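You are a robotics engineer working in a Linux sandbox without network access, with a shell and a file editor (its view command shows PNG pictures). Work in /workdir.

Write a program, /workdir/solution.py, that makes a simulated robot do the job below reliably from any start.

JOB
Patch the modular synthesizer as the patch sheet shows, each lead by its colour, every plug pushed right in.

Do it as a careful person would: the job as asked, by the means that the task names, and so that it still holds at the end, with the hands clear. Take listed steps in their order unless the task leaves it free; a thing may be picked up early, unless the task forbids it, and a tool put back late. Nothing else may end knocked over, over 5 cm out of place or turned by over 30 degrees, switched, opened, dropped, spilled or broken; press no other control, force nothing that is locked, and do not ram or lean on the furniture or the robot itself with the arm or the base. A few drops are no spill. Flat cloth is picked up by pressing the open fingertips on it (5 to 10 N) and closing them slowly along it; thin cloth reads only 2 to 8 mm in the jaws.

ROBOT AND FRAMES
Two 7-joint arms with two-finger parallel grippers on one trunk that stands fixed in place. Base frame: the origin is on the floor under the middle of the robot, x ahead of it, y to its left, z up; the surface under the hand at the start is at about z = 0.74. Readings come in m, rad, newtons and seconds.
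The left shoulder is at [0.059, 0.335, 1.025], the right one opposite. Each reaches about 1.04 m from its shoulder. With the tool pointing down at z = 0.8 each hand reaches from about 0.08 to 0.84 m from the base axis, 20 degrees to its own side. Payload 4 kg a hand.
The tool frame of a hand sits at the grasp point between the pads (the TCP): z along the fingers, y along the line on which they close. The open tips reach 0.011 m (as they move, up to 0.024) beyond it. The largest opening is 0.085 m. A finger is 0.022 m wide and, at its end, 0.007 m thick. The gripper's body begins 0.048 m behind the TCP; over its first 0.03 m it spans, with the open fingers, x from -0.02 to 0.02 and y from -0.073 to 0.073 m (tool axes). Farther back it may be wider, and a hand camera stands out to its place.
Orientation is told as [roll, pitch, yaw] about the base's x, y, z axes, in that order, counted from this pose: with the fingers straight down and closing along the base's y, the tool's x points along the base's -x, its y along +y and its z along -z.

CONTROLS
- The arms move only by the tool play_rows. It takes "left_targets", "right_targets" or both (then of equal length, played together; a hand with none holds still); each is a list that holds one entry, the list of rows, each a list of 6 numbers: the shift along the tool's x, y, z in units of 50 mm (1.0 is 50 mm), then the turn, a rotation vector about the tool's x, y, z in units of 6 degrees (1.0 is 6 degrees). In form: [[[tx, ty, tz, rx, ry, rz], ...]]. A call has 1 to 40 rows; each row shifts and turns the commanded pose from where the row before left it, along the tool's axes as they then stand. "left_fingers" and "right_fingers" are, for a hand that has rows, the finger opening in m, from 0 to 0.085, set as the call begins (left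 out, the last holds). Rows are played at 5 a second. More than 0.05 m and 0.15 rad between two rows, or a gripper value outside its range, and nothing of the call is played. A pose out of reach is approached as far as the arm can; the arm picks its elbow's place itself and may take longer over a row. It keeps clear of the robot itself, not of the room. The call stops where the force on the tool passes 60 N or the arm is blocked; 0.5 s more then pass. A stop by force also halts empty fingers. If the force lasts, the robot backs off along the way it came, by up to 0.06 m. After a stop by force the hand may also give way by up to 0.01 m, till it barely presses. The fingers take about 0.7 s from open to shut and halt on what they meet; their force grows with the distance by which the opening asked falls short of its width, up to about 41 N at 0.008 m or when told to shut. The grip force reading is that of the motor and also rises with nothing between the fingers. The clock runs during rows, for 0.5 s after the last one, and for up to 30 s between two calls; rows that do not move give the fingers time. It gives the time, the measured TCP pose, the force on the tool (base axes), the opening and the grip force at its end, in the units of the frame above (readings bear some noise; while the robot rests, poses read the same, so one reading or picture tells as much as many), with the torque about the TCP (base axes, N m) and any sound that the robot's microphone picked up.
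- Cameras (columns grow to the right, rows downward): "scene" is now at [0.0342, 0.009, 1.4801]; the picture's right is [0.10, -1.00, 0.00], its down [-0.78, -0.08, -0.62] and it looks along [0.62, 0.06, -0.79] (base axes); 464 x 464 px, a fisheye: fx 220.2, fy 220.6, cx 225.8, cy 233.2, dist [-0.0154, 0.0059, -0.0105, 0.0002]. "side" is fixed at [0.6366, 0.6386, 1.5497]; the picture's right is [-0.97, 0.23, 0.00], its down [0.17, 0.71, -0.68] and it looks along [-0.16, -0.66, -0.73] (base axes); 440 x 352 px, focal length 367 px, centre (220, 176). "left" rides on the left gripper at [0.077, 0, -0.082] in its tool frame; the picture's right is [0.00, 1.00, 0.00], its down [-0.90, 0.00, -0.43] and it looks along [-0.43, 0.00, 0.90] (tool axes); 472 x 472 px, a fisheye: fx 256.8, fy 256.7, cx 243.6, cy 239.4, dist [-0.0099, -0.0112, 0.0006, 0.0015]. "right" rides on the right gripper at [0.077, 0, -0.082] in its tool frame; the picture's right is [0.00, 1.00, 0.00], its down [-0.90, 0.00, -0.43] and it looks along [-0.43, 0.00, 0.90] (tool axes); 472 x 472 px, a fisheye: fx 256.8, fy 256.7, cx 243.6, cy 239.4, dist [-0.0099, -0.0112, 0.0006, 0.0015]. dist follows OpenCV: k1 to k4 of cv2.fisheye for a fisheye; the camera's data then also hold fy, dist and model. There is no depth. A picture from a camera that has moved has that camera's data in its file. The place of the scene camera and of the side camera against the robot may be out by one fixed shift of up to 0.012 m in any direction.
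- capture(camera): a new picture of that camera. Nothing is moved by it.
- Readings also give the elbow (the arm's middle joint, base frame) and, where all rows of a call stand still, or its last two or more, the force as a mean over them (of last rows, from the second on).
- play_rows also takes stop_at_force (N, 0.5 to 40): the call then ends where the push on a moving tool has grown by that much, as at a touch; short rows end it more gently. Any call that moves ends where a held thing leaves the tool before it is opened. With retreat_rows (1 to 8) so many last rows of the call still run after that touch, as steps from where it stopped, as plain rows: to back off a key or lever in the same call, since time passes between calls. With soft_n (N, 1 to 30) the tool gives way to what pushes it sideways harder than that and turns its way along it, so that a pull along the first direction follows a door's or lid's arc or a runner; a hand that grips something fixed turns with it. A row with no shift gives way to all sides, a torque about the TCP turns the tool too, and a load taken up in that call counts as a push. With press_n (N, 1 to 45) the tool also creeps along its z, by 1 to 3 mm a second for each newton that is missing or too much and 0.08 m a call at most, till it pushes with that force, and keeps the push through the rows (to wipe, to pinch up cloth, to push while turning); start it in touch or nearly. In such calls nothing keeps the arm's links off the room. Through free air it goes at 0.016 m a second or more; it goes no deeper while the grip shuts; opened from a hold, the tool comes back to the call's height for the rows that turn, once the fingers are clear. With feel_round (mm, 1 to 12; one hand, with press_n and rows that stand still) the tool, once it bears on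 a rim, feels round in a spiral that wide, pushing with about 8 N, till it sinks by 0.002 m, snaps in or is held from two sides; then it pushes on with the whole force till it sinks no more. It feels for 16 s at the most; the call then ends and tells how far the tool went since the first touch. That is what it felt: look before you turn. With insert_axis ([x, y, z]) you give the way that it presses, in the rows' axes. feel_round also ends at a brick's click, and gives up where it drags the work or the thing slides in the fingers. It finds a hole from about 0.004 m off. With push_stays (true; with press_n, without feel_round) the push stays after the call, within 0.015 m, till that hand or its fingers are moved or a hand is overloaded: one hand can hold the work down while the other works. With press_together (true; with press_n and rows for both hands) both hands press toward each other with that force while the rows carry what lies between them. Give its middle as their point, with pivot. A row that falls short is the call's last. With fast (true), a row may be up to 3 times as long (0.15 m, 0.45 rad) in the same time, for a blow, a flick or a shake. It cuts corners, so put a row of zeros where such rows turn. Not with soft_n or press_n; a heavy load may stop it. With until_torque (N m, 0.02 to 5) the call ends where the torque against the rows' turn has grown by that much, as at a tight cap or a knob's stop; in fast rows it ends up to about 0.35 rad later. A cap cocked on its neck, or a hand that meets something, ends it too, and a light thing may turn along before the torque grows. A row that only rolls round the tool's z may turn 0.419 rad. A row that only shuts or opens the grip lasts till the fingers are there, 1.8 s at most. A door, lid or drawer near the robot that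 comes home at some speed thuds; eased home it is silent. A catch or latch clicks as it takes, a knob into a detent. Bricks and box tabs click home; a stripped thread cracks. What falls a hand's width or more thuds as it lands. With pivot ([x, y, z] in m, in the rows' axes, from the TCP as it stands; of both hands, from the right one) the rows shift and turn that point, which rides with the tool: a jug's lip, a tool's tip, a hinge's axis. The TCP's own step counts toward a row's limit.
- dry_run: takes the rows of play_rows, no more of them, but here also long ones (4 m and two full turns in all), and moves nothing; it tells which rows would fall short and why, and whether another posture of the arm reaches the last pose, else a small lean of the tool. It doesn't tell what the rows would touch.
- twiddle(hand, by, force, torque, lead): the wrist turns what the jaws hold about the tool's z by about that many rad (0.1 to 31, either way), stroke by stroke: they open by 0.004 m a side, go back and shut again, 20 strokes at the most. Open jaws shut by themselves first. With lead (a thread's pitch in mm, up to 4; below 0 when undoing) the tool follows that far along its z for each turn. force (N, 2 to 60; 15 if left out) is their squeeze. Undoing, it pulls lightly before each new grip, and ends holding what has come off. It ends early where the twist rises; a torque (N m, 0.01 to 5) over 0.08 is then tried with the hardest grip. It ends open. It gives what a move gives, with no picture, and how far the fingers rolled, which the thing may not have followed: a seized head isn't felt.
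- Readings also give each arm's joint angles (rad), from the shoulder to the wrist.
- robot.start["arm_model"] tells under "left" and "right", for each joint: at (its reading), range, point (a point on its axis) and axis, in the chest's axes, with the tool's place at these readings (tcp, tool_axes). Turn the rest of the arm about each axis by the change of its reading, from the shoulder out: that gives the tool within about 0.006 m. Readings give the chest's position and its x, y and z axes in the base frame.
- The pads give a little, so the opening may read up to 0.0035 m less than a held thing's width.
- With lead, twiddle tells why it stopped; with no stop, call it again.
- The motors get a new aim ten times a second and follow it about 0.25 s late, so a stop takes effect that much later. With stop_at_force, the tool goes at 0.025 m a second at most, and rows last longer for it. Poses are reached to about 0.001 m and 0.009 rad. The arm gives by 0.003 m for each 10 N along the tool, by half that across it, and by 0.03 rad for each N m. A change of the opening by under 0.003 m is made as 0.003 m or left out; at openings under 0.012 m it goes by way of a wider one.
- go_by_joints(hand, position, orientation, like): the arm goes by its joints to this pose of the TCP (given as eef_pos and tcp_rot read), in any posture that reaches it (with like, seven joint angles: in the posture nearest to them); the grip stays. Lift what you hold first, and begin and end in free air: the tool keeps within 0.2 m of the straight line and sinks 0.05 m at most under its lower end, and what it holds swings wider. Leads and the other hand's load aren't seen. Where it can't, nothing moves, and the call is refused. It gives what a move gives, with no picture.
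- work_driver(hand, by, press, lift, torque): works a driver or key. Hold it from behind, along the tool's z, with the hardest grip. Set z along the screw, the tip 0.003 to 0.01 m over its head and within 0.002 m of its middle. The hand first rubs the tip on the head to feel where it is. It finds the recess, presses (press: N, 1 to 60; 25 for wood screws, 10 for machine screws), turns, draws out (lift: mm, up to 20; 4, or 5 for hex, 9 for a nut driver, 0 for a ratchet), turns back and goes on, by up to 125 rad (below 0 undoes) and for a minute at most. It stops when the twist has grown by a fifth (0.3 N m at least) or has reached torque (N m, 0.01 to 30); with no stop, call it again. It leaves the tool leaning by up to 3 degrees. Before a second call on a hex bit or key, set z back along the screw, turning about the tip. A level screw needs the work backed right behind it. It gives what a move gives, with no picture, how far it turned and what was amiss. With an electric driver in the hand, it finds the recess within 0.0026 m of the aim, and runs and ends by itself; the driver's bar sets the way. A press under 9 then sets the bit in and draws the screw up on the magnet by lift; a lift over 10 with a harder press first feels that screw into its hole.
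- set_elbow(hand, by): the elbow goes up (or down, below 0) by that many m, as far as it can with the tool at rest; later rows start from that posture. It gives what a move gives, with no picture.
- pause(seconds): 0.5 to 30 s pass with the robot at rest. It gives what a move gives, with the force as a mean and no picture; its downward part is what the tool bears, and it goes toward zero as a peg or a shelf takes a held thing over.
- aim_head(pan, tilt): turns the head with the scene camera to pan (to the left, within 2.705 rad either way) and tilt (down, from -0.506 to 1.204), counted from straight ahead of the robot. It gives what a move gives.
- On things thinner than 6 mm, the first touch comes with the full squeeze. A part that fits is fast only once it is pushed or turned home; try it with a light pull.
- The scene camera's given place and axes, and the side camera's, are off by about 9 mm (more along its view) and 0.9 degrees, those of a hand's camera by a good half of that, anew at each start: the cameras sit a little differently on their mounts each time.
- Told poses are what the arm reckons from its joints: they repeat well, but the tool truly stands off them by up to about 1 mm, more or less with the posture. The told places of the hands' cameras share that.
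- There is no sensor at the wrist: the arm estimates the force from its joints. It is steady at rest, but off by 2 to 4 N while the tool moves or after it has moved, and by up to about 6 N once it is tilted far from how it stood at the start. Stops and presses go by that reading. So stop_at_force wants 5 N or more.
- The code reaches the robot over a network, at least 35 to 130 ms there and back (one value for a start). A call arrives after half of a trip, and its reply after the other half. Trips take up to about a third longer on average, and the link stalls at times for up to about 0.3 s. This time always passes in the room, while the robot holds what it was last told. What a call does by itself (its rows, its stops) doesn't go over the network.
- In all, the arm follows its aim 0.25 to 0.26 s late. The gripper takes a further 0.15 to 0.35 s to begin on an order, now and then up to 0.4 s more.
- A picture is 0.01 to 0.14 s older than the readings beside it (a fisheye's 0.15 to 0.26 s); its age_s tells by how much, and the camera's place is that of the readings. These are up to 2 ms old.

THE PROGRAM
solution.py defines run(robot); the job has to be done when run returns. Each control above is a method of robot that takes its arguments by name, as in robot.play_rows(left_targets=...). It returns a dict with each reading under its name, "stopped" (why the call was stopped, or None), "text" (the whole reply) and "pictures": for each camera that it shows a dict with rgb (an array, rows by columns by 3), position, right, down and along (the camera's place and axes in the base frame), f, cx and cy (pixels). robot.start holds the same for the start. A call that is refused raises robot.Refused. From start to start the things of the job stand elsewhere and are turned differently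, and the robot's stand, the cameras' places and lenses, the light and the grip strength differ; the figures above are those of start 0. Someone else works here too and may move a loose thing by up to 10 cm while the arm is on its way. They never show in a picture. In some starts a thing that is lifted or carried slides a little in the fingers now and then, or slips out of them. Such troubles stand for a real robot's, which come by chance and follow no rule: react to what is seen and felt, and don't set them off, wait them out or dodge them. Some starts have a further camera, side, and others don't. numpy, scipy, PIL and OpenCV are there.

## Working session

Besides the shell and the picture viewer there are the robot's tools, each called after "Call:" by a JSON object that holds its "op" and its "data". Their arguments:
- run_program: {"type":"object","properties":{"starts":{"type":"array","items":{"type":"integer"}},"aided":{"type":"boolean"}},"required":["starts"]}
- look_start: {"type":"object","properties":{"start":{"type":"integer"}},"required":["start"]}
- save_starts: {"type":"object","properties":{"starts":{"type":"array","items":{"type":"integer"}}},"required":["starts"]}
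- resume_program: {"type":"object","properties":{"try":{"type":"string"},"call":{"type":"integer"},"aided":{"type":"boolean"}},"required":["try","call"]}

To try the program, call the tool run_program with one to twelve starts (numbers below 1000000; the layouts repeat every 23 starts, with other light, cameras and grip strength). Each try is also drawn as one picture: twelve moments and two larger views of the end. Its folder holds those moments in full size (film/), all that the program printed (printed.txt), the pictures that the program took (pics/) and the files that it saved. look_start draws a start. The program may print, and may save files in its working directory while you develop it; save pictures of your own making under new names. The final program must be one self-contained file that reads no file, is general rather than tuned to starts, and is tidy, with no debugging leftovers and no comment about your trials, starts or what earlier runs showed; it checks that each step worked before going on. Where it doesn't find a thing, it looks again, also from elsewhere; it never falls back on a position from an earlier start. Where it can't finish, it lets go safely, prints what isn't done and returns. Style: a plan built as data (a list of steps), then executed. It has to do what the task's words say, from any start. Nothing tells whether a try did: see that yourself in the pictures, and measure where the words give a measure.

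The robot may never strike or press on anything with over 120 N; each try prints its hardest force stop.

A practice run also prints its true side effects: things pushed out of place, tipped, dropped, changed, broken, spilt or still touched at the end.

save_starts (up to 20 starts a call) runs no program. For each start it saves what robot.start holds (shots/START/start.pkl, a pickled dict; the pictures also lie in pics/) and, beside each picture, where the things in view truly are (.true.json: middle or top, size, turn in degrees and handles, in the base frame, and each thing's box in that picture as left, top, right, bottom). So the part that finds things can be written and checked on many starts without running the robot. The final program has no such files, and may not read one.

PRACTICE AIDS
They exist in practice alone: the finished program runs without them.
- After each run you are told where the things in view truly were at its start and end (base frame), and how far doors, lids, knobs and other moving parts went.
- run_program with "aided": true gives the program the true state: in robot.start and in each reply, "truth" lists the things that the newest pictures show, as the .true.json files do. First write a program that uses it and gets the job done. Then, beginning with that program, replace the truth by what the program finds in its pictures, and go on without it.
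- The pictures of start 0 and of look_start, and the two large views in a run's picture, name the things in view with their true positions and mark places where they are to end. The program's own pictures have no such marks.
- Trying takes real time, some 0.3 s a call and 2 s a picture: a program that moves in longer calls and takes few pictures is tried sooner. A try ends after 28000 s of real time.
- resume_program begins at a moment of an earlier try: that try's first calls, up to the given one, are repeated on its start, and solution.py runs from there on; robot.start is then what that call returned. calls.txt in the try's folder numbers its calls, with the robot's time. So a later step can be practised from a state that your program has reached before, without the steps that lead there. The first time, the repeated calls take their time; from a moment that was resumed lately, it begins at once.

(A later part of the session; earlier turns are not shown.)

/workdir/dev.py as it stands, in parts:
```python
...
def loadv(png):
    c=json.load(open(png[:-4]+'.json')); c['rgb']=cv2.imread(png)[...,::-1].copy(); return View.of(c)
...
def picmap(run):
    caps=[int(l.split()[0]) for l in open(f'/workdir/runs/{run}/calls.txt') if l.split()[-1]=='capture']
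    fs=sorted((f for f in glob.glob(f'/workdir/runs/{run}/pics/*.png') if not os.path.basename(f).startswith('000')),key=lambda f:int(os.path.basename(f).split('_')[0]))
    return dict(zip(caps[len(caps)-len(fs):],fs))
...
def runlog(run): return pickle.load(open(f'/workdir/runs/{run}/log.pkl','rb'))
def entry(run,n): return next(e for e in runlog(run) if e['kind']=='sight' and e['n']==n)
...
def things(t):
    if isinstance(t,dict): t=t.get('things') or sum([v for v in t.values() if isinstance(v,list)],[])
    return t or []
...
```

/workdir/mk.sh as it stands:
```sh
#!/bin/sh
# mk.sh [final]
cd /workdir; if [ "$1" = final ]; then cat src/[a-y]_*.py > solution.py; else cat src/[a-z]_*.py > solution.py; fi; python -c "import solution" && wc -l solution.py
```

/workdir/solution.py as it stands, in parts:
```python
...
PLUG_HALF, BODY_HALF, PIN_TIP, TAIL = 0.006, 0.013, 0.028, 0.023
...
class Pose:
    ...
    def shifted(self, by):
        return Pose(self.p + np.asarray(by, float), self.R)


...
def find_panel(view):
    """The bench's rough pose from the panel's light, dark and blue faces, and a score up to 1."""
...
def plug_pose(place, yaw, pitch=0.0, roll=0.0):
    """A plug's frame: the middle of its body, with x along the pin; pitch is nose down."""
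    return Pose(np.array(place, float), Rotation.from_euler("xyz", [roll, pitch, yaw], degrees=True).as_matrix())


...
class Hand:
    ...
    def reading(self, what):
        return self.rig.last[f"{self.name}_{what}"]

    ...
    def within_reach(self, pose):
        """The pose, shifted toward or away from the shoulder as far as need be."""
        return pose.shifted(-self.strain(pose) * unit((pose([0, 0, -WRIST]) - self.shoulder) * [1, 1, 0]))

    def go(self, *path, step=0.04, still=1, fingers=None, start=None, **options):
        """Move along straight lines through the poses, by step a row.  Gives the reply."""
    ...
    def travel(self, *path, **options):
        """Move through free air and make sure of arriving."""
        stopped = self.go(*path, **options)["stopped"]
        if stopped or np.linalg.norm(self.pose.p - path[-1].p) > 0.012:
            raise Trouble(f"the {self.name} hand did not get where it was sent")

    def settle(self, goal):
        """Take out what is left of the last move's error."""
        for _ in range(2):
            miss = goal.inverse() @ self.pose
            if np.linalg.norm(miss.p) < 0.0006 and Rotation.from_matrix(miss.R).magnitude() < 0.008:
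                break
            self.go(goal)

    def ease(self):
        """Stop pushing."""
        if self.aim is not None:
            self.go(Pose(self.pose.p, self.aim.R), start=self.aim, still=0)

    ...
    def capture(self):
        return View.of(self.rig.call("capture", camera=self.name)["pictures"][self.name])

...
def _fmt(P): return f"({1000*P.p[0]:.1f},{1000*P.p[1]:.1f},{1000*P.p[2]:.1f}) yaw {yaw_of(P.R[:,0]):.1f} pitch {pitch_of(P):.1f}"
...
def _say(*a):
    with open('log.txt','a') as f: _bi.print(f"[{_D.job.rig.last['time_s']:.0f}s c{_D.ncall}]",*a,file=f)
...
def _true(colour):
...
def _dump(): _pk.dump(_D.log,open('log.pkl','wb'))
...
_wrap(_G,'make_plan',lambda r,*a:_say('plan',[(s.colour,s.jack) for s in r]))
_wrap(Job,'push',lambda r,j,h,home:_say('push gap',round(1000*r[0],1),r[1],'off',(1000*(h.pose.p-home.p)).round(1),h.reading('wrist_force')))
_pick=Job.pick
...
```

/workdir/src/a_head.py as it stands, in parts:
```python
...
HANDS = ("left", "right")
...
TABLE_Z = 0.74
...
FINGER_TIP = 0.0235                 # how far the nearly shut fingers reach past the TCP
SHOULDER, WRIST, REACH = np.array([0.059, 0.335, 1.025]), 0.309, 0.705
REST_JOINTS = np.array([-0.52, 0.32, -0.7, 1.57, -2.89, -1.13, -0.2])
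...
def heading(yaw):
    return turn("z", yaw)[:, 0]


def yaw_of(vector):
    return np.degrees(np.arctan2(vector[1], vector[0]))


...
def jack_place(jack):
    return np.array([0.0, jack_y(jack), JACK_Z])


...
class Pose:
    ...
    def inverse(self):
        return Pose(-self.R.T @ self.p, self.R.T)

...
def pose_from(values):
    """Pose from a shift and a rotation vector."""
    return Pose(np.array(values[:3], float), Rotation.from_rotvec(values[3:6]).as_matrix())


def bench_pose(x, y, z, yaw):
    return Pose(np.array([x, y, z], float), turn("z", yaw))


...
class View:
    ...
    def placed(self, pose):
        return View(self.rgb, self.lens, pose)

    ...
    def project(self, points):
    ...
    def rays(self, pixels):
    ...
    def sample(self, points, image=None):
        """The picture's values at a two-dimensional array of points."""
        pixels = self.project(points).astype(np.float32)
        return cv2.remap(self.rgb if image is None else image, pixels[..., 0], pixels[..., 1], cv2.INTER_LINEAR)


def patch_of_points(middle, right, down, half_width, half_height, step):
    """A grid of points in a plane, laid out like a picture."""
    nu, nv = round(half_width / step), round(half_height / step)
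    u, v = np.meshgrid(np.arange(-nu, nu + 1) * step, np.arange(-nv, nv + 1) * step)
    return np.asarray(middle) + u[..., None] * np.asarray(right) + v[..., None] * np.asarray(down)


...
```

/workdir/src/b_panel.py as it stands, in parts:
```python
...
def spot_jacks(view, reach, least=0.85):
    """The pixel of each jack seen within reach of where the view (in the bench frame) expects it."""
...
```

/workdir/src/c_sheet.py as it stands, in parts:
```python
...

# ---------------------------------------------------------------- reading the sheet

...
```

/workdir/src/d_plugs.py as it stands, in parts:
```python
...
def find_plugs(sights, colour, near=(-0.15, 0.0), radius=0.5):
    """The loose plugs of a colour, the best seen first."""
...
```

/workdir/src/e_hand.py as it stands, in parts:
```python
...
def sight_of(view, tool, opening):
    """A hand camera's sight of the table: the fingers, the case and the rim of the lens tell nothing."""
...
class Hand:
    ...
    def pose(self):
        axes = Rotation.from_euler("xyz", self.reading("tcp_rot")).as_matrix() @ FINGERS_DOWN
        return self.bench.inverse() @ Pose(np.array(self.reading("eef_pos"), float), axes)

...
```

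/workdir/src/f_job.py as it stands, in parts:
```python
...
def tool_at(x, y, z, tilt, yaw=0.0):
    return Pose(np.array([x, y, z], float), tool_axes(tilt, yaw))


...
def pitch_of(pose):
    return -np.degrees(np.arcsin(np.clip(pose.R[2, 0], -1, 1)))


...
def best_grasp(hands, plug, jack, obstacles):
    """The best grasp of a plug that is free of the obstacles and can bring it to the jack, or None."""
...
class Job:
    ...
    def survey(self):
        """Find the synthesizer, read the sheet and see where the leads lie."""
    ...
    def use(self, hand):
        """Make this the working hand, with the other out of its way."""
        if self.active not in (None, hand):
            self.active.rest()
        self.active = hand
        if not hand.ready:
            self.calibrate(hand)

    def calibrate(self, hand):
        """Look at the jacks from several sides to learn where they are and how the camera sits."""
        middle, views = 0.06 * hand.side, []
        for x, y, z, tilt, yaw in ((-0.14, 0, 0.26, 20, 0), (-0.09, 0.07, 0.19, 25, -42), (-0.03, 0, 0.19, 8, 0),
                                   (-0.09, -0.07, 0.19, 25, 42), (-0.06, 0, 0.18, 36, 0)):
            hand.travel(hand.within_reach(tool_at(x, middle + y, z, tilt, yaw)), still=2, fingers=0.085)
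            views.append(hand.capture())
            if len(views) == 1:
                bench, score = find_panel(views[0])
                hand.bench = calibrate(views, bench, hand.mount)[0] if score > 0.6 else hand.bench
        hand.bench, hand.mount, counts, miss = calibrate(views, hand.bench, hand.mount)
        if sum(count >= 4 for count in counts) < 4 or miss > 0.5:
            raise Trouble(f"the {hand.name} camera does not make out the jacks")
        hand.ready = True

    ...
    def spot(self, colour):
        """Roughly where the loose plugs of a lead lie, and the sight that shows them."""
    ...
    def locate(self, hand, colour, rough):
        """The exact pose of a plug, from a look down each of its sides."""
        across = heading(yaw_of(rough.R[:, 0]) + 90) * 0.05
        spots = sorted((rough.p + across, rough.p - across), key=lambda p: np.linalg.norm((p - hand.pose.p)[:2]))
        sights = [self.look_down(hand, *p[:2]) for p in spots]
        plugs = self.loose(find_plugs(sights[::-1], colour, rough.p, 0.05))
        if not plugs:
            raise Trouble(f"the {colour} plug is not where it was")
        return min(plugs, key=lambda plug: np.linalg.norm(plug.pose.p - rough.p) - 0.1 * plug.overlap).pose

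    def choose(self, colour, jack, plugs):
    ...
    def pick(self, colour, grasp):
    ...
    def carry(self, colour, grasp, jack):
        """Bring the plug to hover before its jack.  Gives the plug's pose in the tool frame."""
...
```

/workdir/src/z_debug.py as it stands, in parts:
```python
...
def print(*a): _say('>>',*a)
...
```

View /workdir/v/a.png

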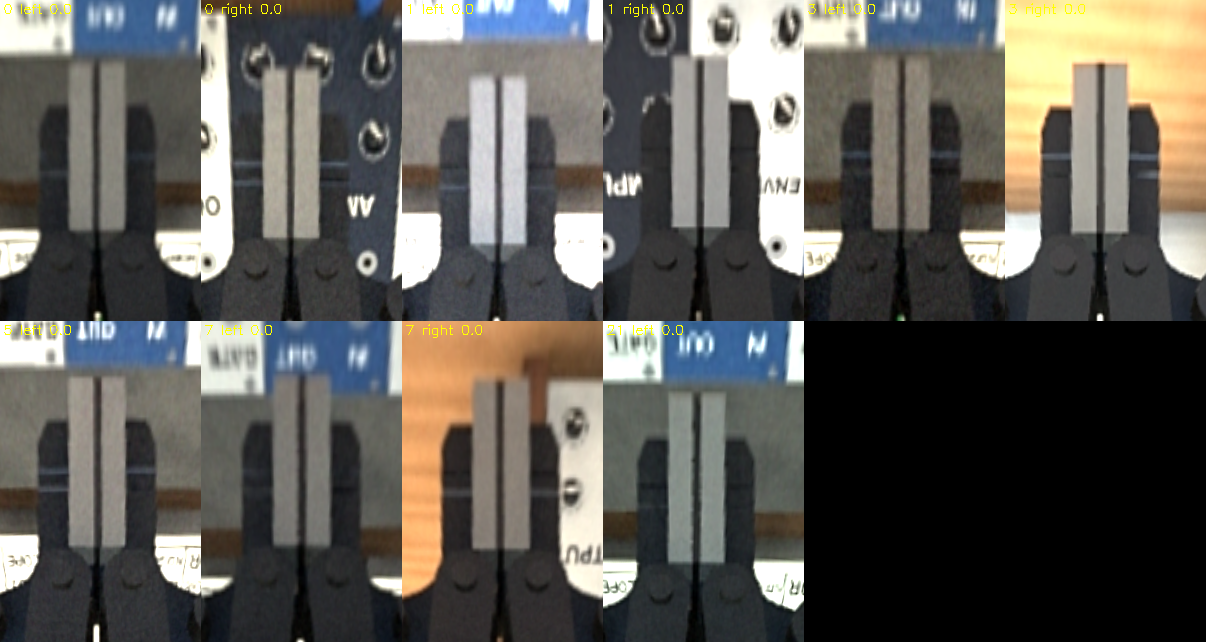

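```bash
cd /workdir && python - <<'E'
import re
s=open('src/b_panel.py').read()
i=s.index('def calibrate')
s=s[:i]+'''def spot_pads(view):
    """The pixel of the mark at the root of the shut pads, in a view in the tool frame."""
    step = 0.0002
    y, z = np.moveaxis(patch_of_points((0, 0.009), (1, 0), (0, -1), 0.009, 0.013, step), -1, 0)
    look = cv2.GaussianBlur(((np.abs(y) > 0.0005) & (np.abs(y) < 0.0055) & (z > 0)).astype(np.float32), (0, 0), 2)
    points = patch_of_points(PAD_MARK + [0, 0, 0.009], (0, 1, 0), (0, 0, -1), 0.019, 0.025, step)
    match = cv2.matchTemplate(view.sample(points).min(-1), look, cv2.TM_CCOEFF_NORMED)
    row, col = np.unravel_index(match.argmax(), match.shape)
    if match[row, col] < 0.75:
        return None
    return view.project(points[row + len(look) // 2, col + look.shape[1] // 2] - [0, 0, 0.009])


def calibrate(views, pads, bench, mount):
    """Fit the bench's pose and the camera's seat on its mount to the jacks in views (base frame) and the pads."""
    def unpack(x):
        return bench_pose(*x[:3] / 1000, x[3]), pose_from([*x[4:7] / 1000, *np.radians(x[7:])])

    def misses(x, seen):
        bench, mount = unpack(x)
        return np.concatenate([view.placed(view.pose @ mount).project(bench(jack_place(jack))) - pixel
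                               for view, jacks in zip(views, seen) for jack, pixel in jacks.items()]
                              + [x[4:7] / 15, x[7:] / 2] + [[(x[2] - 1000 * TABLE_Z) / 2]] * 12
                              + [(pads.placed(pads.pose @ mount).project(PAD_MARK) - mark) / 2] * 30)

    mark = spot_pads(pads)
    x = np.r_[1000 * bench.p, yaw_of(bench.R[:, 0]), 1000 * mount.p, Rotation.from_matrix(mount.R).as_rotvec(True)]
    for reach in (0.012, 0.006, 0.003):
        seen = [spot_jacks(view.placed(bench.inverse() @ view.pose @ mount), reach) for view in views]
        fit = least_squares(misses, x, args=(seen,), loss="cauchy", f_scale=reach * 150)
        x = fit.x
        bench, mount = unpack(x)
    return bench, mount, [len(jacks) for jacks in seen], np.median(np.abs(fit.fun))
'''
open('src/b_panel.py','w').write(s)
s=open('src/a_head.py').read()
s=s.replace('SHOULDER, WRIST','PAD_MARK = np.array([0.011, 0.0, -0.0145])     # where the camera sees the shut pads begin, in the tool frame\nSHOULDER, WRIST',1)
open('src/a_head.py','w').write(s)
E
cat > t9.py <<'E'
from dev import *
import dev
# offline check of the calibration on the 015 runs
RUNS=['015_start%d'%k for k in (0,1,3,5,7,21)]
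def calset(run,hand):
    L=runlog(run); sn={e['n'] for e in L if e['kind']=='sight'}
    ns=[n for n,f in picmap(run).items() if n not in sn and f.endswith(hand+'.png')][:5]
    es=[e for e in L if e['kind']=='sight' and e['hand']==hand and e['opening']<0.002]
    if len(ns)<5 or not es: return None
    e=es[0]; B=Pose(*e['bench']); v=loadv(picmap(run)[e['n']])
    return [loadv(picmap(run)[n]) for n in ns], v.placed((B@Pose(*e['tool'])).inverse()@v.pose), B, es
def resight(run,e,B,M):
    v=loadv(picmap(run)[e['n']]); T=B.inverse()@Pose(*e['bench'])@Pose(*e['tool'])
    return sight_of(v.placed(B.inverse()@v.pose@M),T,e['opening'])
if __name__=='__main__':
  for run in RUNS:
    for hand in HANDS:
        c=calset(run,hand)
        if not c: continue
        views,pads,B0,es=c
        px=spot_pads(pads); r=pads.rays(px); nom=pads.pose.p+r*(0.011-pads.pose.p[0])/r[0]
        B,M,cnt,miss=calibrate(views,pads,B0,pose_from(np.zeros(6)))
        errs=[]
        for f in [f for f in runlog(run) if f['kind']=='find' and len(f['ns'])==2 and f['colour'] not in('orange','white') and entry(run,f['ns'][0])['hand']==hand][:5]:
            E=[entry(run,n) for n in f['ns']]
            for p in find_plugs([resight(run,e,B,M) for e in E],f['colour'],*f['args']):
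                for x in things(E[0]['truth']):
                    if x['name']==f['colour']+' patch plug' and x['tilt']==90 and x['centre'][2]==0.746:
                        a=(x['yaw']+270)%360-180-yaw_of(B.R[:,0]); q=B.inverse()(x['centre'])-0.0025*heading(a)
                        if np.linalg.norm(q-p.pose.p)<0.008: errs.append([*1000*(p.pose.p-q),-np.degrees(np.arcsin(p.pose.R[2,0]))])
        print(run[4:],hand[0],'nom',(1000*nom[1:]).round(1),'B',(1000*B.p).round(1),round(yaw_of(B.R[:,0]),2),'M',(1000*M.p).round(1),round(miss,2),'err',len(errs),np.mean(errs,0).round(1) if errs else '',np.std(errs,0).round(1) if errs else '')
E
python t9.py
```

```text
Traceback (most recent call last):
  File "<stdin>", line 3, in <module>
ValueError: substring not found
Traceback (most recent call last):
  File "/workdir/t9.py", line 21, in <module>
    px=spot_pads(pads); r=pads.rays(px); nom=pads.pose.p+r*(0.011-pads.pose.p[0])/r[0]
       ^^^^^^^^^
NameError: name 'spot_pads' is not defined. Did you mean: 'spot_jacks'?
```

```bash
cd /workdir && python - <<'E'
s=open('src/c_sheet.py').read()
i=s.index('# ---------------------------------------------------------------- reading')
open('src/c_sheet.py','w').write('\n\n'+s[i:].rstrip()+'\n\n')
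s=open('src/b_panel.py').read().rstrip()+'''


def spot_pads(view):
    """The pixel of the mark at the root of the shut pads, in a view in the tool frame."""
    step = 0.0002
    y, z = np.moveaxis(patch_of_points((0, 0.009), (1, 0), (0, -1), 0.009, 0.013, step), -1, 0)
    look = cv2.GaussianBlur(((np.abs(y) > 0.0005) & (np.abs(y) < 0.0055) & (z > 0)).astype(np.float32), (0, 0), 2)
    points = patch_of_points(PAD_MARK + [0, 0, 0.009], (0, 1, 0), (0, 0, -1), 0.019, 0.025, step)
    match = cv2.matchTemplate(view.sample(points).min(-1), look, cv2.TM_CCOEFF_NORMED)
    row, col = np.unravel_index(match.argmax(), match.shape)
    if match[row, col] < 0.75:
        return None
    return view.project(points[row + len(look) // 2, col + look.shape[1] // 2] - [0, 0, 0.009])


def calibrate(views, pads, bench, mount):
    """Fit the bench's pose and the camera's seat on its mount to the jacks in views (base frame) and the pads."""
    def unpack(x):
        return bench_pose(*x[:3] / 1000, x[3]), pose_from([*x[4:7] / 1000, *np.radians(x[7:])])

    def misses(x, seen):
        bench, mount = unpack(x)
        return np.concatenate([view.placed(view.pose @ mount).project(bench(jack_place(jack))) - pixel
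                               for view, jacks in zip(views, seen) for jack, pixel in jacks.items()]
                              + [x[4:7] / 15, x[7:] / 2] + [[(x[2] - 1000 * TABLE_Z) / 2]] * 12
                              + [(pads.placed(pads.pose @ mount).project(PAD_MARK) - mark) / 2] * 30)

    mark = spot_pads(pads)
    x = np.r_[1000 * bench.p, yaw_of(bench.R[:, 0]), 1000 * mount.p, Rotation.from_matrix(mount.R).as_rotvec(True)]
    for reach in (0.012, 0.006, 0.003):
        seen = [spot_jacks(view.placed(bench.inverse() @ view.pose @ mount), reach) for view in views]
        fit = least_squares(misses, x, args=(seen,), loss="cauchy", f_scale=reach * 150)
        x = fit.x
        bench, mount = unpack(x)
    return bench, mount, [len(jacks) for jacks in seen], np.median(np.abs(fit.fun))
'''
open('src/b_panel.py','w').write(s)
s=open('src/a_head.py').read()
if 'PAD_MARK' not in s: s=s.replace('SHOULDER, WRIST','PAD_MARK = np.array([0.011, 0.0, -0.0145])     # where the camera sees the shut pads begin, in the tool frame\nSHOULDER, WRIST',1)
open('src/a_head.py','w').write(s)
E
time python t9.py
```

```text
start0 l nom [ -2.8 -13.7] B [702.3  20.2 739.2] 0.07 M [ 1.8 -0.  -0.4] 0.11 err 2 [-0.8  0.2  1.6 -3.2] [0.4 0.1 0.2 0.9]
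start0 r nom [  0.6 -13.7] B [702.1  18.9 739.5] -0.46 M [0.1 1.9 4.2] 0.15 err 2 [-0.2 -1.3  0.6 -1.1] [0.1 0.1 0.  0. ]
start1 l nom [  0.6 -21.3] B [701.7  21.6 739.9] 0.54 M [-0.6 -3.9  4.7] 0.08 err 5 [-0.3  0.2  1.  -0.3] [0.4 0.3 1.  1.3]
start1 r nom [  1.2 -13.1] B [700.7  20.  739.9] 0.01 M [-1.1  0.3  1. ] 0.04 err 0  
start3 l nom [ -0.6 -12.1] B [651.1  69.9 740.5] -0.06 M [ 0.5 -0.1 -4.2] 0.09 err 2 [-1.  -0.2  3.1 -3.7] [0.3 0.2 0.1 0.3]
start3 r nom [ -0.6 -14.1] B [650.5  71.  740.7] 0.16 M [0.5 2.  6.3] 0.11 err 0  
start5 l nom [ -0.2 -18.5] B [652.1  70.  739.9] 0.04 M [-0.3  0.5  8.4] 0.04 err 5 [-0.   0.1  1.1 -2.8] [0.3 0.3 0.4 0.3]
start7 l nom [ 0.4 -4.5] B [702.1  70.2 739.8] 0.12 M [-0.8  4.9 -6.4] 0.06 err 3 [-2.4 -1.7  0.9 -1.9] [2.8 2.2 0.7 1.2]
start7 r nom [ 1.2 -9.7] B [701.3  70.1 740.3] -0.2 M [-0.8  4.2  2.3] 0.04 err 0  
start21 l nom [  1.8 -13.9] B [589.  545.1 740.1] 44.75 M [-2.3  0.6  0.4] 0.06 err 3 [ 1.1 -1.1  1.2 -1.8] [0.3 0.1 0.7 0.8]
real	0m44.284s
user	1m18.400s
sys	0m0.558s
```

```bash
cd /workdir && python - <<'E'
s=open('src/f_job.py').read()
old=s[s.index('        middle, views = 0.06'):s.index('        if sum(count >= 4')]
new='''        middle, views, pads = 0.06 * hand.side, [], None
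        for x, y, z, tilt, yaw in ((-0.14, 0, 0.26, 20, 0), (-0.09, 0.07, 0.19, 25, -42), (-0.03, 0, 0.19, 8, 0),
                                   (-0.09, -0.07, 0.19, 25, 42), (-0.06, 0, 0.18, 36, 0)):
            hand.travel(hand.within_reach(tool_at(x, middle + y, z, tilt, yaw)), still=3, fingers=0.0)
            views.append(hand.capture())
            if len(views) == 1:
                pads = views[0].placed((hand.bench @ hand.pose).inverse() @ views[0].pose)
                bench, score = find_panel(views[0])
                hand.bench = calibrate(views, pads, bench, hand.mount)[0] if score > 0.6 else hand.bench
        hand.bench, hand.mount, counts, miss = calibrate(views, pads, hand.bench, hand.mount)
        hand.bench.p[2] = TABLE_Z
'''
s=s.replace(old,new)
s=s.replace('''        return min(plugs, key=lambda plug: np.linalg.norm(plug.pose.p - rough.p) - 0.1 * plug.overlap).pose
''','''        pose = min(plugs, key=lambda plug: np.linalg.norm(plug.pose.p - rough.p) - 0.1 * plug.overlap).pose
        if pose.p[2] < PLUG_HALF + 0.004 and abs(pitch_of(pose) + 2) < 4:
            return plug_pose([*pose.p[:2], PLUG_HALF], yaw_of(pose.R[:, 0]))
        return pose
''')
open('src/f_job.py','w').write(s)
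E
cat > exp1.py <<'E'

import os
def run(robot):
    k=int(os.getcwd().split('start')[-1])//23
    job=Job(robot); job.survey()
    hand=job.hands[0]; job.use(hand)
    plugs=job.spot('red'); rough=max(plugs[:2],key=lambda p:p.pose.p[1]).pose
    grasp=best_grasp([hand],job.locate(hand,'red',rough),2,job.obstacles)
    job.pick('red',grasp); held=job.carry('red',grasp,2)
    T=[[(0,0,0,0),(0,0,2,0),(0,0,4,0),(0,0,7,0),(0,0,10,0),(0,0,15,0)],
       [(0,0,0,0),(0,0,-2,0),(0,0,-4,0),(0,0,-7,0),(0,0,-10,0),(0,0,0,0)],
       [(0,0,0,0),(0,.7,0,0),(0,1.4,0,0),(0,2.1,0,0),(0,2.8,0,0),(0,0,0,0)],
       [(0,0,0,0),(0,-.7,0,0),(0,-1.4,0,0),(0,-2.1,0,0),(0,-2.8,0,0),(0,0,0,0)],
       [(.7,0,0,0),(1.4,0,0,0),(2.1,0,0,0),(-.7,0,0,0),(-1.4,0,0,0),(-2.1,0,0,0)],
       [(0,0,0,0),(0,0,0,2),(0,0,0,4),(0,0,0,7),(0,0,0,10),(0,0,0,0)]][k%6]
    def true():
        t=_true('red').replace('   TRUE ','').split(' | ')
        return [x for x in t if float(x.split(',')[2].split(')')[0])>80]
    for dy,dz,pitch,yaw in T:
        tip=Pose(np.array([PIN_TIP,0,0]),np.eye(3))
        at=plug_pose(jack_place(2)+[0,dy/1000,dz/1000],yaw,pitch)@tip.inverse()@held.inverse()
        before=at.shifted([-0.006,0,0]); home=at.shifted([0.015,0,0])
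        hand.travel(before,step=0.02); hand.settle(before); hand.look()
        _say('TRIAL',dy,dz,pitch,yaw,'exp',_fmt(hand.pose@held),true())
        for force in (7,14,22,32):
            r=hand.go(home.shifted([0.004+force*0.0003,0,0]),step=0.004,still=2,stop_at_force=force)
            _say('  F',force,'off',(1000*(hand.pose.p-home.p)).round(1),hand.reading('wrist_force'),r.get('heard'),bool(r['stopped']),true())
            hand.ease()
            if r.get('heard'): break
        hand.look(); _say('  end exp',_fmt(hand.pose@held),true())
        r=hand.go(Pose(np.r_[before.p[0]-0.004,hand.pose.p[1:]],home.R),step=0.004)
    _dump()
E
./mk.sh && cat exp1.py >> solution.py
```

```text
1023 solution.py
```

Call:
{"op": "run_program", "data": {"starts": [0,23,46,69,92,115], "aided": true}}

```text
start 0: the program ran to its end; ended at 126 s after 86 calls; force stops 0; side effects: patch red a is still touched; picture: runs/016_start0/film.png
truly, at the start (base frame, m): yellow patch lead middle [0.436, 0.32, 0.742]; yellow patch plug middle [0.546, 0.339, 0.746], turned -94.0 degrees; yellow patch plug middle [0.541, 0.285, 0.746], turned -94.0 degrees; green patch lead middle [0.528, 0.168, 0.743]; green patch plug middle [0.632, 0.206, 0.746], turned -84.0 degrees; green patch plug middle [0.638, 0.153, 0.746], turned -84.0 degrees; red patch lead middle [0.468, 0.091, 0.743]; red patch plug middle [0.579, 0.095, 0.746], turned -101.0 degrees; red patch plug middle [0.568, 0.043, 0.746], turned -103.0 degrees; white patch lead middle [0.557, 0.026, 0.744]; white patch plug middle [0.659, 0.082, 0.746], turned -74.0 degrees; white patch plug middle [0.661, 0.028, 0.746], turned -73.0 degrees; blue patch lead middle [0.558, -0.048, 0.744]; blue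 patch plug middle [0.661, -0.032, 0.746], turned -96.0 degrees; blue patch plug middle [0.668, -0.085, 0.746], turned -97.0 degrees; orange patch lead middle [0.591, -0.342, 0.743]
truly, at the end (base frame, m): yellow patch lead middle [0.436, 0.32, 0.742]; yellow patch plug middle [0.546, 0.339, 0.746], turned -94.0 degrees; yellow patch plug middle [0.541, 0.285, 0.746], turned -94.0 degrees; green patch lead middle [0.528, 0.168, 0.743]; green patch plug middle [0.632, 0.206, 0.746], turned -84.0 degrees; green patch plug middle [0.638, 0.153, 0.746], turned -84.0 degrees; red patch lead middle [0.559, 0.169, 0.786]; red patch plug middle [0.667, 0.17, 0.854], turned -90.0 degrees; red patch plug middle [0.572, 0.039, 0.747], turned -160.0 degrees; white patch lead middle [0.557, 0.026, 0.744]; white patch plug middle [0.659, 0.082, 0.746], turned -74.0 degrees; white patch plug middle [0.661, 0.028, 0.746], turned -73.0 degrees; blue patch lead middle [0.558, -0.048, 0.744]; blue patch plug middle [0.661, -0.032, 0.746], turned -96.0 degrees; blue patch plug middle [0.668, -0.085, 0.746], turned -97.0 degrees; orange patch lead middle [0.591, -0.342, 0.743]

start 23: the program ran to its end; ended at 131 s after 86 calls; force stops 0; side effects: patch red a is still touched; picture: runs/016_start23/film.png
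truly, at the start (base frame, m): yellow patch lead middle [0.436, 0.32, 0.742]; yellow patch plug middle [0.546, 0.339, 0.746], turned -94.0 degrees; yellow patch plug middle [0.541, 0.285, 0.746], turned -94.0 degrees; green patch lead middle [0.528, 0.168, 0.743]; green patch plug middle [0.632, 0.206, 0.746], turned -84.0 degrees; green patch plug middle [0.638, 0.153, 0.746], turned -84.0 degrees; red patch lead middle [0.468, 0.091, 0.743]; red patch plug middle [0.579, 0.095, 0.746], turned -101.0 degrees; red patch plug middle [0.568, 0.043, 0.746], turned -103.0 degrees; white patch lead middle [0.557, 0.026, 0.744]; white patch plug middle [0.659, 0.082, 0.746], turned -74.0 degrees; white patch plug middle [0.661, 0.028, 0.746], turned -73.0 degrees; blue patch lead middle [0.558, -0.048, 0.744]; blue patch plug middle [0.661, -0.032, 0.746], turned -96.0 degrees; blue patch plug middle [0.668, -0.085, 0.746], turned -97.0 degrees; orange patch lead middle [0.591, -0.342, 0.743]
truly, at the end (base frame, m): yellow patch lead middle [0.436, 0.32, 0.742]; yellow patch plug middle [0.546, 0.339, 0.746], turned -94.0 degrees; yellow patch plug middle [0.541, 0.285, 0.746], turned -94.0 degrees; green patch lead middle [0.528, 0.168, 0.743]; green patch plug middle [0.632, 0.206, 0.746], turned -84.0 degrees; green patch plug middle [0.638, 0.153, 0.746], turned -84.0 degrees; red patch lead middle [0.556, 0.168, 0.779]; red patch plug middle [0.667, 0.17, 0.848], turned -90.0 degrees; red patch plug middle [0.576, 0.04, 0.748], turned -158.0 degrees; white patch lead middle [0.557, 0.026, 0.744]; white patch plug middle [0.659, 0.082, 0.746], turned -74.0 degrees; white patch plug middle [0.661, 0.028, 0.746], turned -73.0 degrees; blue patch lead middle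 [0.558, -0.048, 0.744]; blue patch plug middle [0.661, -0.032, 0.746], turned -96.0 degrees; blue patch plug middle [0.668, -0.085, 0.746], turned -97.0 degrees; orange patch lead middle [0.591, -0.342, 0.743]

start 46: the program ran to its end; ended at 119 s after 78 calls; force stops 0; side effects: patch red a is still touched; picture: runs/016_start46/film.png
truly, at the start (base frame, m): yellow patch lead middle [0.436, 0.32, 0.742]; yellow patch plug middle [0.546, 0.339, 0.746], turned -94.0 degrees; yellow patch plug middle [0.541, 0.285, 0.746], turned -94.0 degrees; green patch lead middle [0.528, 0.168, 0.743]; green patch plug middle [0.632, 0.206, 0.746], turned -84.0 degrees; green patch plug middle [0.638, 0.153, 0.746], turned -84.0 degrees; red patch lead middle [0.468, 0.091, 0.743]; red patch plug middle [0.579, 0.095, 0.746], turned -101.0 degrees; red patch plug middle [0.568, 0.043, 0.746], turned -103.0 degrees; white patch lead middle [0.557, 0.026, 0.744]; white patch plug middle [0.659, 0.082, 0.746], turned -74.0 degrees; white patch plug middle [0.661, 0.028, 0.746], turned -73.0 degrees; blue patch lead middle [0.558, -0.048, 0.744]; blue patch plug middle [0.661, -0.032, 0.746], turned -96.0 degrees; blue patch plug middle [0.668, -0.085, 0.746], turned -97.0 degrees; orange patch lead middle [0.591, -0.342, 0.743]
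truly, at the end (base frame, m): yellow patch lead middle [0.436, 0.32, 0.742]; yellow patch plug middle [0.546, 0.339, 0.746], turned -94.0 degrees; yellow patch plug middle [0.541, 0.285, 0.746], turned -94.0 degrees; green patch lead middle [0.528, 0.168, 0.743]; green patch plug middle [0.632, 0.206, 0.746], turned -84.0 degrees; green patch plug middle [0.638, 0.153, 0.746], turned -84.0 degrees; red patch lead middle [0.555, 0.169, 0.78]; red patch plug middle [0.665, 0.169, 0.849], turned -90.0 degrees; red patch plug middle [0.575, 0.04, 0.748], turned -160.0 degrees; white patch lead middle [0.557, 0.026, 0.744]; white patch plug middle [0.659, 0.082, 0.746], turned -74.0 degrees; white patch plug middle [0.661, 0.028, 0.746], turned -73.0 degrees; blue patch lead middle [0.558, -0.048, 0.744]; blue patch plug middle [0.661, -0.032, 0.746], turned -96.0 degrees; blue patch plug middle [0.668, -0.085, 0.746], turned -97.0 degrees; orange patch lead middle [0.591, -0.342, 0.743]

start 69: the program ran to its end; ended at 123 s after 83 calls; force stops 0; side effects: patch red a is still touched; picture: runs/016_start69/film.png
truly, at the start (base frame, m): yellow patch lead middle [0.436, 0.32, 0.742]; yellow patch plug middle [0.546, 0.339, 0.746], turned -94.0 degrees; yellow patch plug middle [0.541, 0.285, 0.746], turned -94.0 degrees; green patch lead middle [0.528, 0.168, 0.743]; green patch plug middle [0.632, 0.206, 0.746], turned -84.0 degrees; green patch plug middle [0.638, 0.153, 0.746], turned -84.0 degrees; red patch lead middle [0.468, 0.091, 0.743]; red patch plug middle [0.579, 0.095, 0.746], turned -101.0 degrees; red patch plug middle [0.568, 0.043, 0.746], turned -103.0 degrees; white patch lead middle [0.557, 0.026, 0.744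]; white patch plug middle [0.659, 0.082, 0.746], turned -74.0 degrees; white patch plug middle [0.661, 0.028, 0.746], turned -73.0 degrees; blue patch lead middle [0.558, -0.048, 0.744]; blue patch plug middle [0.661, -0.032, 0.746], turned -96.0 degrees; blue patch plug middle [0.668, -0.085, 0.746], turned -97.0 degrees; orange patch lead middle [0.591, -0.342, 0.743]
truly, at the end (base frame, m): yellow patch lead middle [0.436, 0.32, 0.742]; yellow patch plug middle [0.546, 0.339, 0.746], turned -94.0 degrees; yellow patch plug middle [0.541, 0.285, 0.746], turned -94.0 degrees; green patch lead middle [0.528, 0.168, 0.743]; green patch plug middle [0.632, 0.206, 0.746], turned -84.0 degrees; green patch plug middle [0.638, 0.153, 0.746], turned -84.0 degrees; red patch lead middle [0.556, 0.169, 0.778]; red patch plug middle [0.667, 0.17, 0.849], turned -90.0 degrees; red patch plug middle [0.577, 0.041, 0.748], turned -158.0 degrees; white patch lead middle [0.557, 0.026, 0.744]; white patch plug middle [0.659, 0.082, 0.746], turned -74.0 degrees; white patch plug middle [0.661, 0.028, 0.746], turned -73.0 degrees; blue patch lead middle [0.558, -0.048, 0.744]; blue patch plug middle [0.661, -0.032, 0.746], turned -96.0 degrees; blue patch plug middle [0.668, -0.085, 0.746], turned -97.0 degrees; orange patch lead middle [0.591, -0.342, 0.743]

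start 92: the program ran to its end; ended at 116 s after 77 calls; force stops 0; side effects: patch red a is still touched; picture: runs/016_start92/film.png
truly, at the start (base frame, m): yellow patch lead middle [0.436, 0.32, 0.742]; yellow patch plug middle [0.546, 0.339, 0.746], turned -94.0 degrees; yellow patch plug middle [0.541, 0.285, 0.746], turned -94.0 degrees; green patch lead middle [0.528, 0.168, 0.743]; green patch plug middle [0.632, 0.206, 0.746], turned -84.0 degrees; green patch plug middle [0.638, 0.153, 0.746], turned -84.0 degrees; red patch lead middle [0.468, 0.091, 0.743]; red patch plug middle [0.579, 0.095, 0.746], turned -101.0 degrees; red patch plug middle [0.568, 0.043, 0.746], turned -103.0 degrees; white patch lead middle [0.557, 0.026, 0.744]; white patch plug middle [0.659, 0.082, 0.746], turned -74.0 degrees; white patch plug middle [0.661, 0.028, 0.746], turned -73.0 degrees; blue patch lead middle [0.558, -0.048, 0.744]; blue patch plug middle [0.661, -0.032, 0.746], turned -96.0 degrees; blue patch plug middle [0.668, -0.085, 0.746], turned -97.0 degrees; orange patch lead middle [0.591, -0.342, 0.743]
truly, at the end (base frame, m): yellow patch lead middle [0.436, 0.32, 0.742]; yellow patch plug middle [0.546, 0.339, 0.746], turned -94.0 degrees; yellow patch plug middle [0.541, 0.285, 0.746], turned -94.0 degrees; green patch lead middle [0.528, 0.168, 0.743]; green patch plug middle [0.632, 0.206, 0.746], turned -84.0 degrees; green patch plug middle [0.638, 0.153, 0.746], turned -84.0 degrees; red patch lead middle [0.548, 0.166, 0.774]; red patch plug middle [0.656, 0.166, 0.845], turned -90.0 degrees; red patch plug middle [0.578, 0.041, 0.748], turned -159.0 degrees; white patch lead middle [0.557, 0.026, 0.744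]; white patch plug middle [0.659, 0.082, 0.746], turned -74.0 degrees; white patch plug middle [0.661, 0.028, 0.746], turned -73.0 degrees; blue patch lead middle [0.558, -0.048, 0.744]; blue patch plug middle [0.661, -0.032, 0.746], turned -96.0 degrees; blue patch plug middle [0.668, -0.085, 0.746], turned -97.0 degrees; orange patch lead middle [0.591, -0.342, 0.743]

start 115: the program ran to its end; ended at 121 s after 81 calls; force stops 0; side effects: patch red a is still touched; picture: runs/016_start115/film.png
truly, at the start (base frame, m): yellow patch lead middle [0.436, 0.32, 0.742]; yellow patch plug middle [0.546, 0.339, 0.746], turned -94.0 degrees; yellow patch plug middle [0.542, 0.285, 0.746], turned -94.0 degrees; green patch lead middle [0.528, 0.167, 0.743]; green patch plug middle [0.632, 0.206, 0.746], turned -84.0 degrees; green patch plug middle [0.638, 0.152, 0.746], turned -84.0 degrees; red patch lead middle [0.468, 0.091, 0.743]; red patch plug middle [0.579, 0.095, 0.746], turned -101.0 degrees; red patch plug middle [0.568, 0.043, 0.746], turned -103.0 degrees; white patch lead middle [0.557, 0.026, 0.744]; white patch plug middle [0.659, 0.081, 0.746], turned -74.0 degrees; white patch plug middle [0.661, 0.027, 0.746], turned -73.0 degrees; blue patch lead middle [0.558, -0.048, 0.744]; blue patch plug middle [0.661, -0.032, 0.746], turned -96.0 degrees; blue patch plug middle [0.668, -0.085, 0.746], turned -97.0 degrees; orange patch lead middle [0.591, -0.343, 0.743]
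truly, at the end (base frame, m): yellow patch lead middle [0.436, 0.32, 0.742]; yellow patch plug middle [0.546, 0.339, 0.746], turned -94.0 degrees; yellow patch plug middle [0.542, 0.285, 0.746], turned -94.0 degrees; green patch lead middle [0.528, 0.167, 0.743]; green patch plug middle [0.632, 0.206, 0.746], turned -84.0 degrees; green patch plug middle [0.638, 0.152, 0.746], turned -84.0 degrees; red patch lead middle [0.555, 0.168, 0.779]; red patch plug middle [0.666, 0.17, 0.848], turned -90.0 degrees; red patch plug middle [0.576, 0.04, 0.748], turned -159.0 degrees; white patch lead middle [0.557, 0.026, 0.744]; white patch plug middle [0.659, 0.081, 0.746], turned -74.0 degrees; white patch plug middle [0.661, 0.027, 0.746], turned -73.0 degrees; blue patch lead middle [0.558, -0.048, 0.744]; blue patch plug middle [0.661, -0.032, 0.746], turned -96.0 degrees; blue patch plug middle [0.668, -0.085, 0.746], turned -97.0 degrees; orange patch lead middle [0.591, -0.343, 0.743]
```

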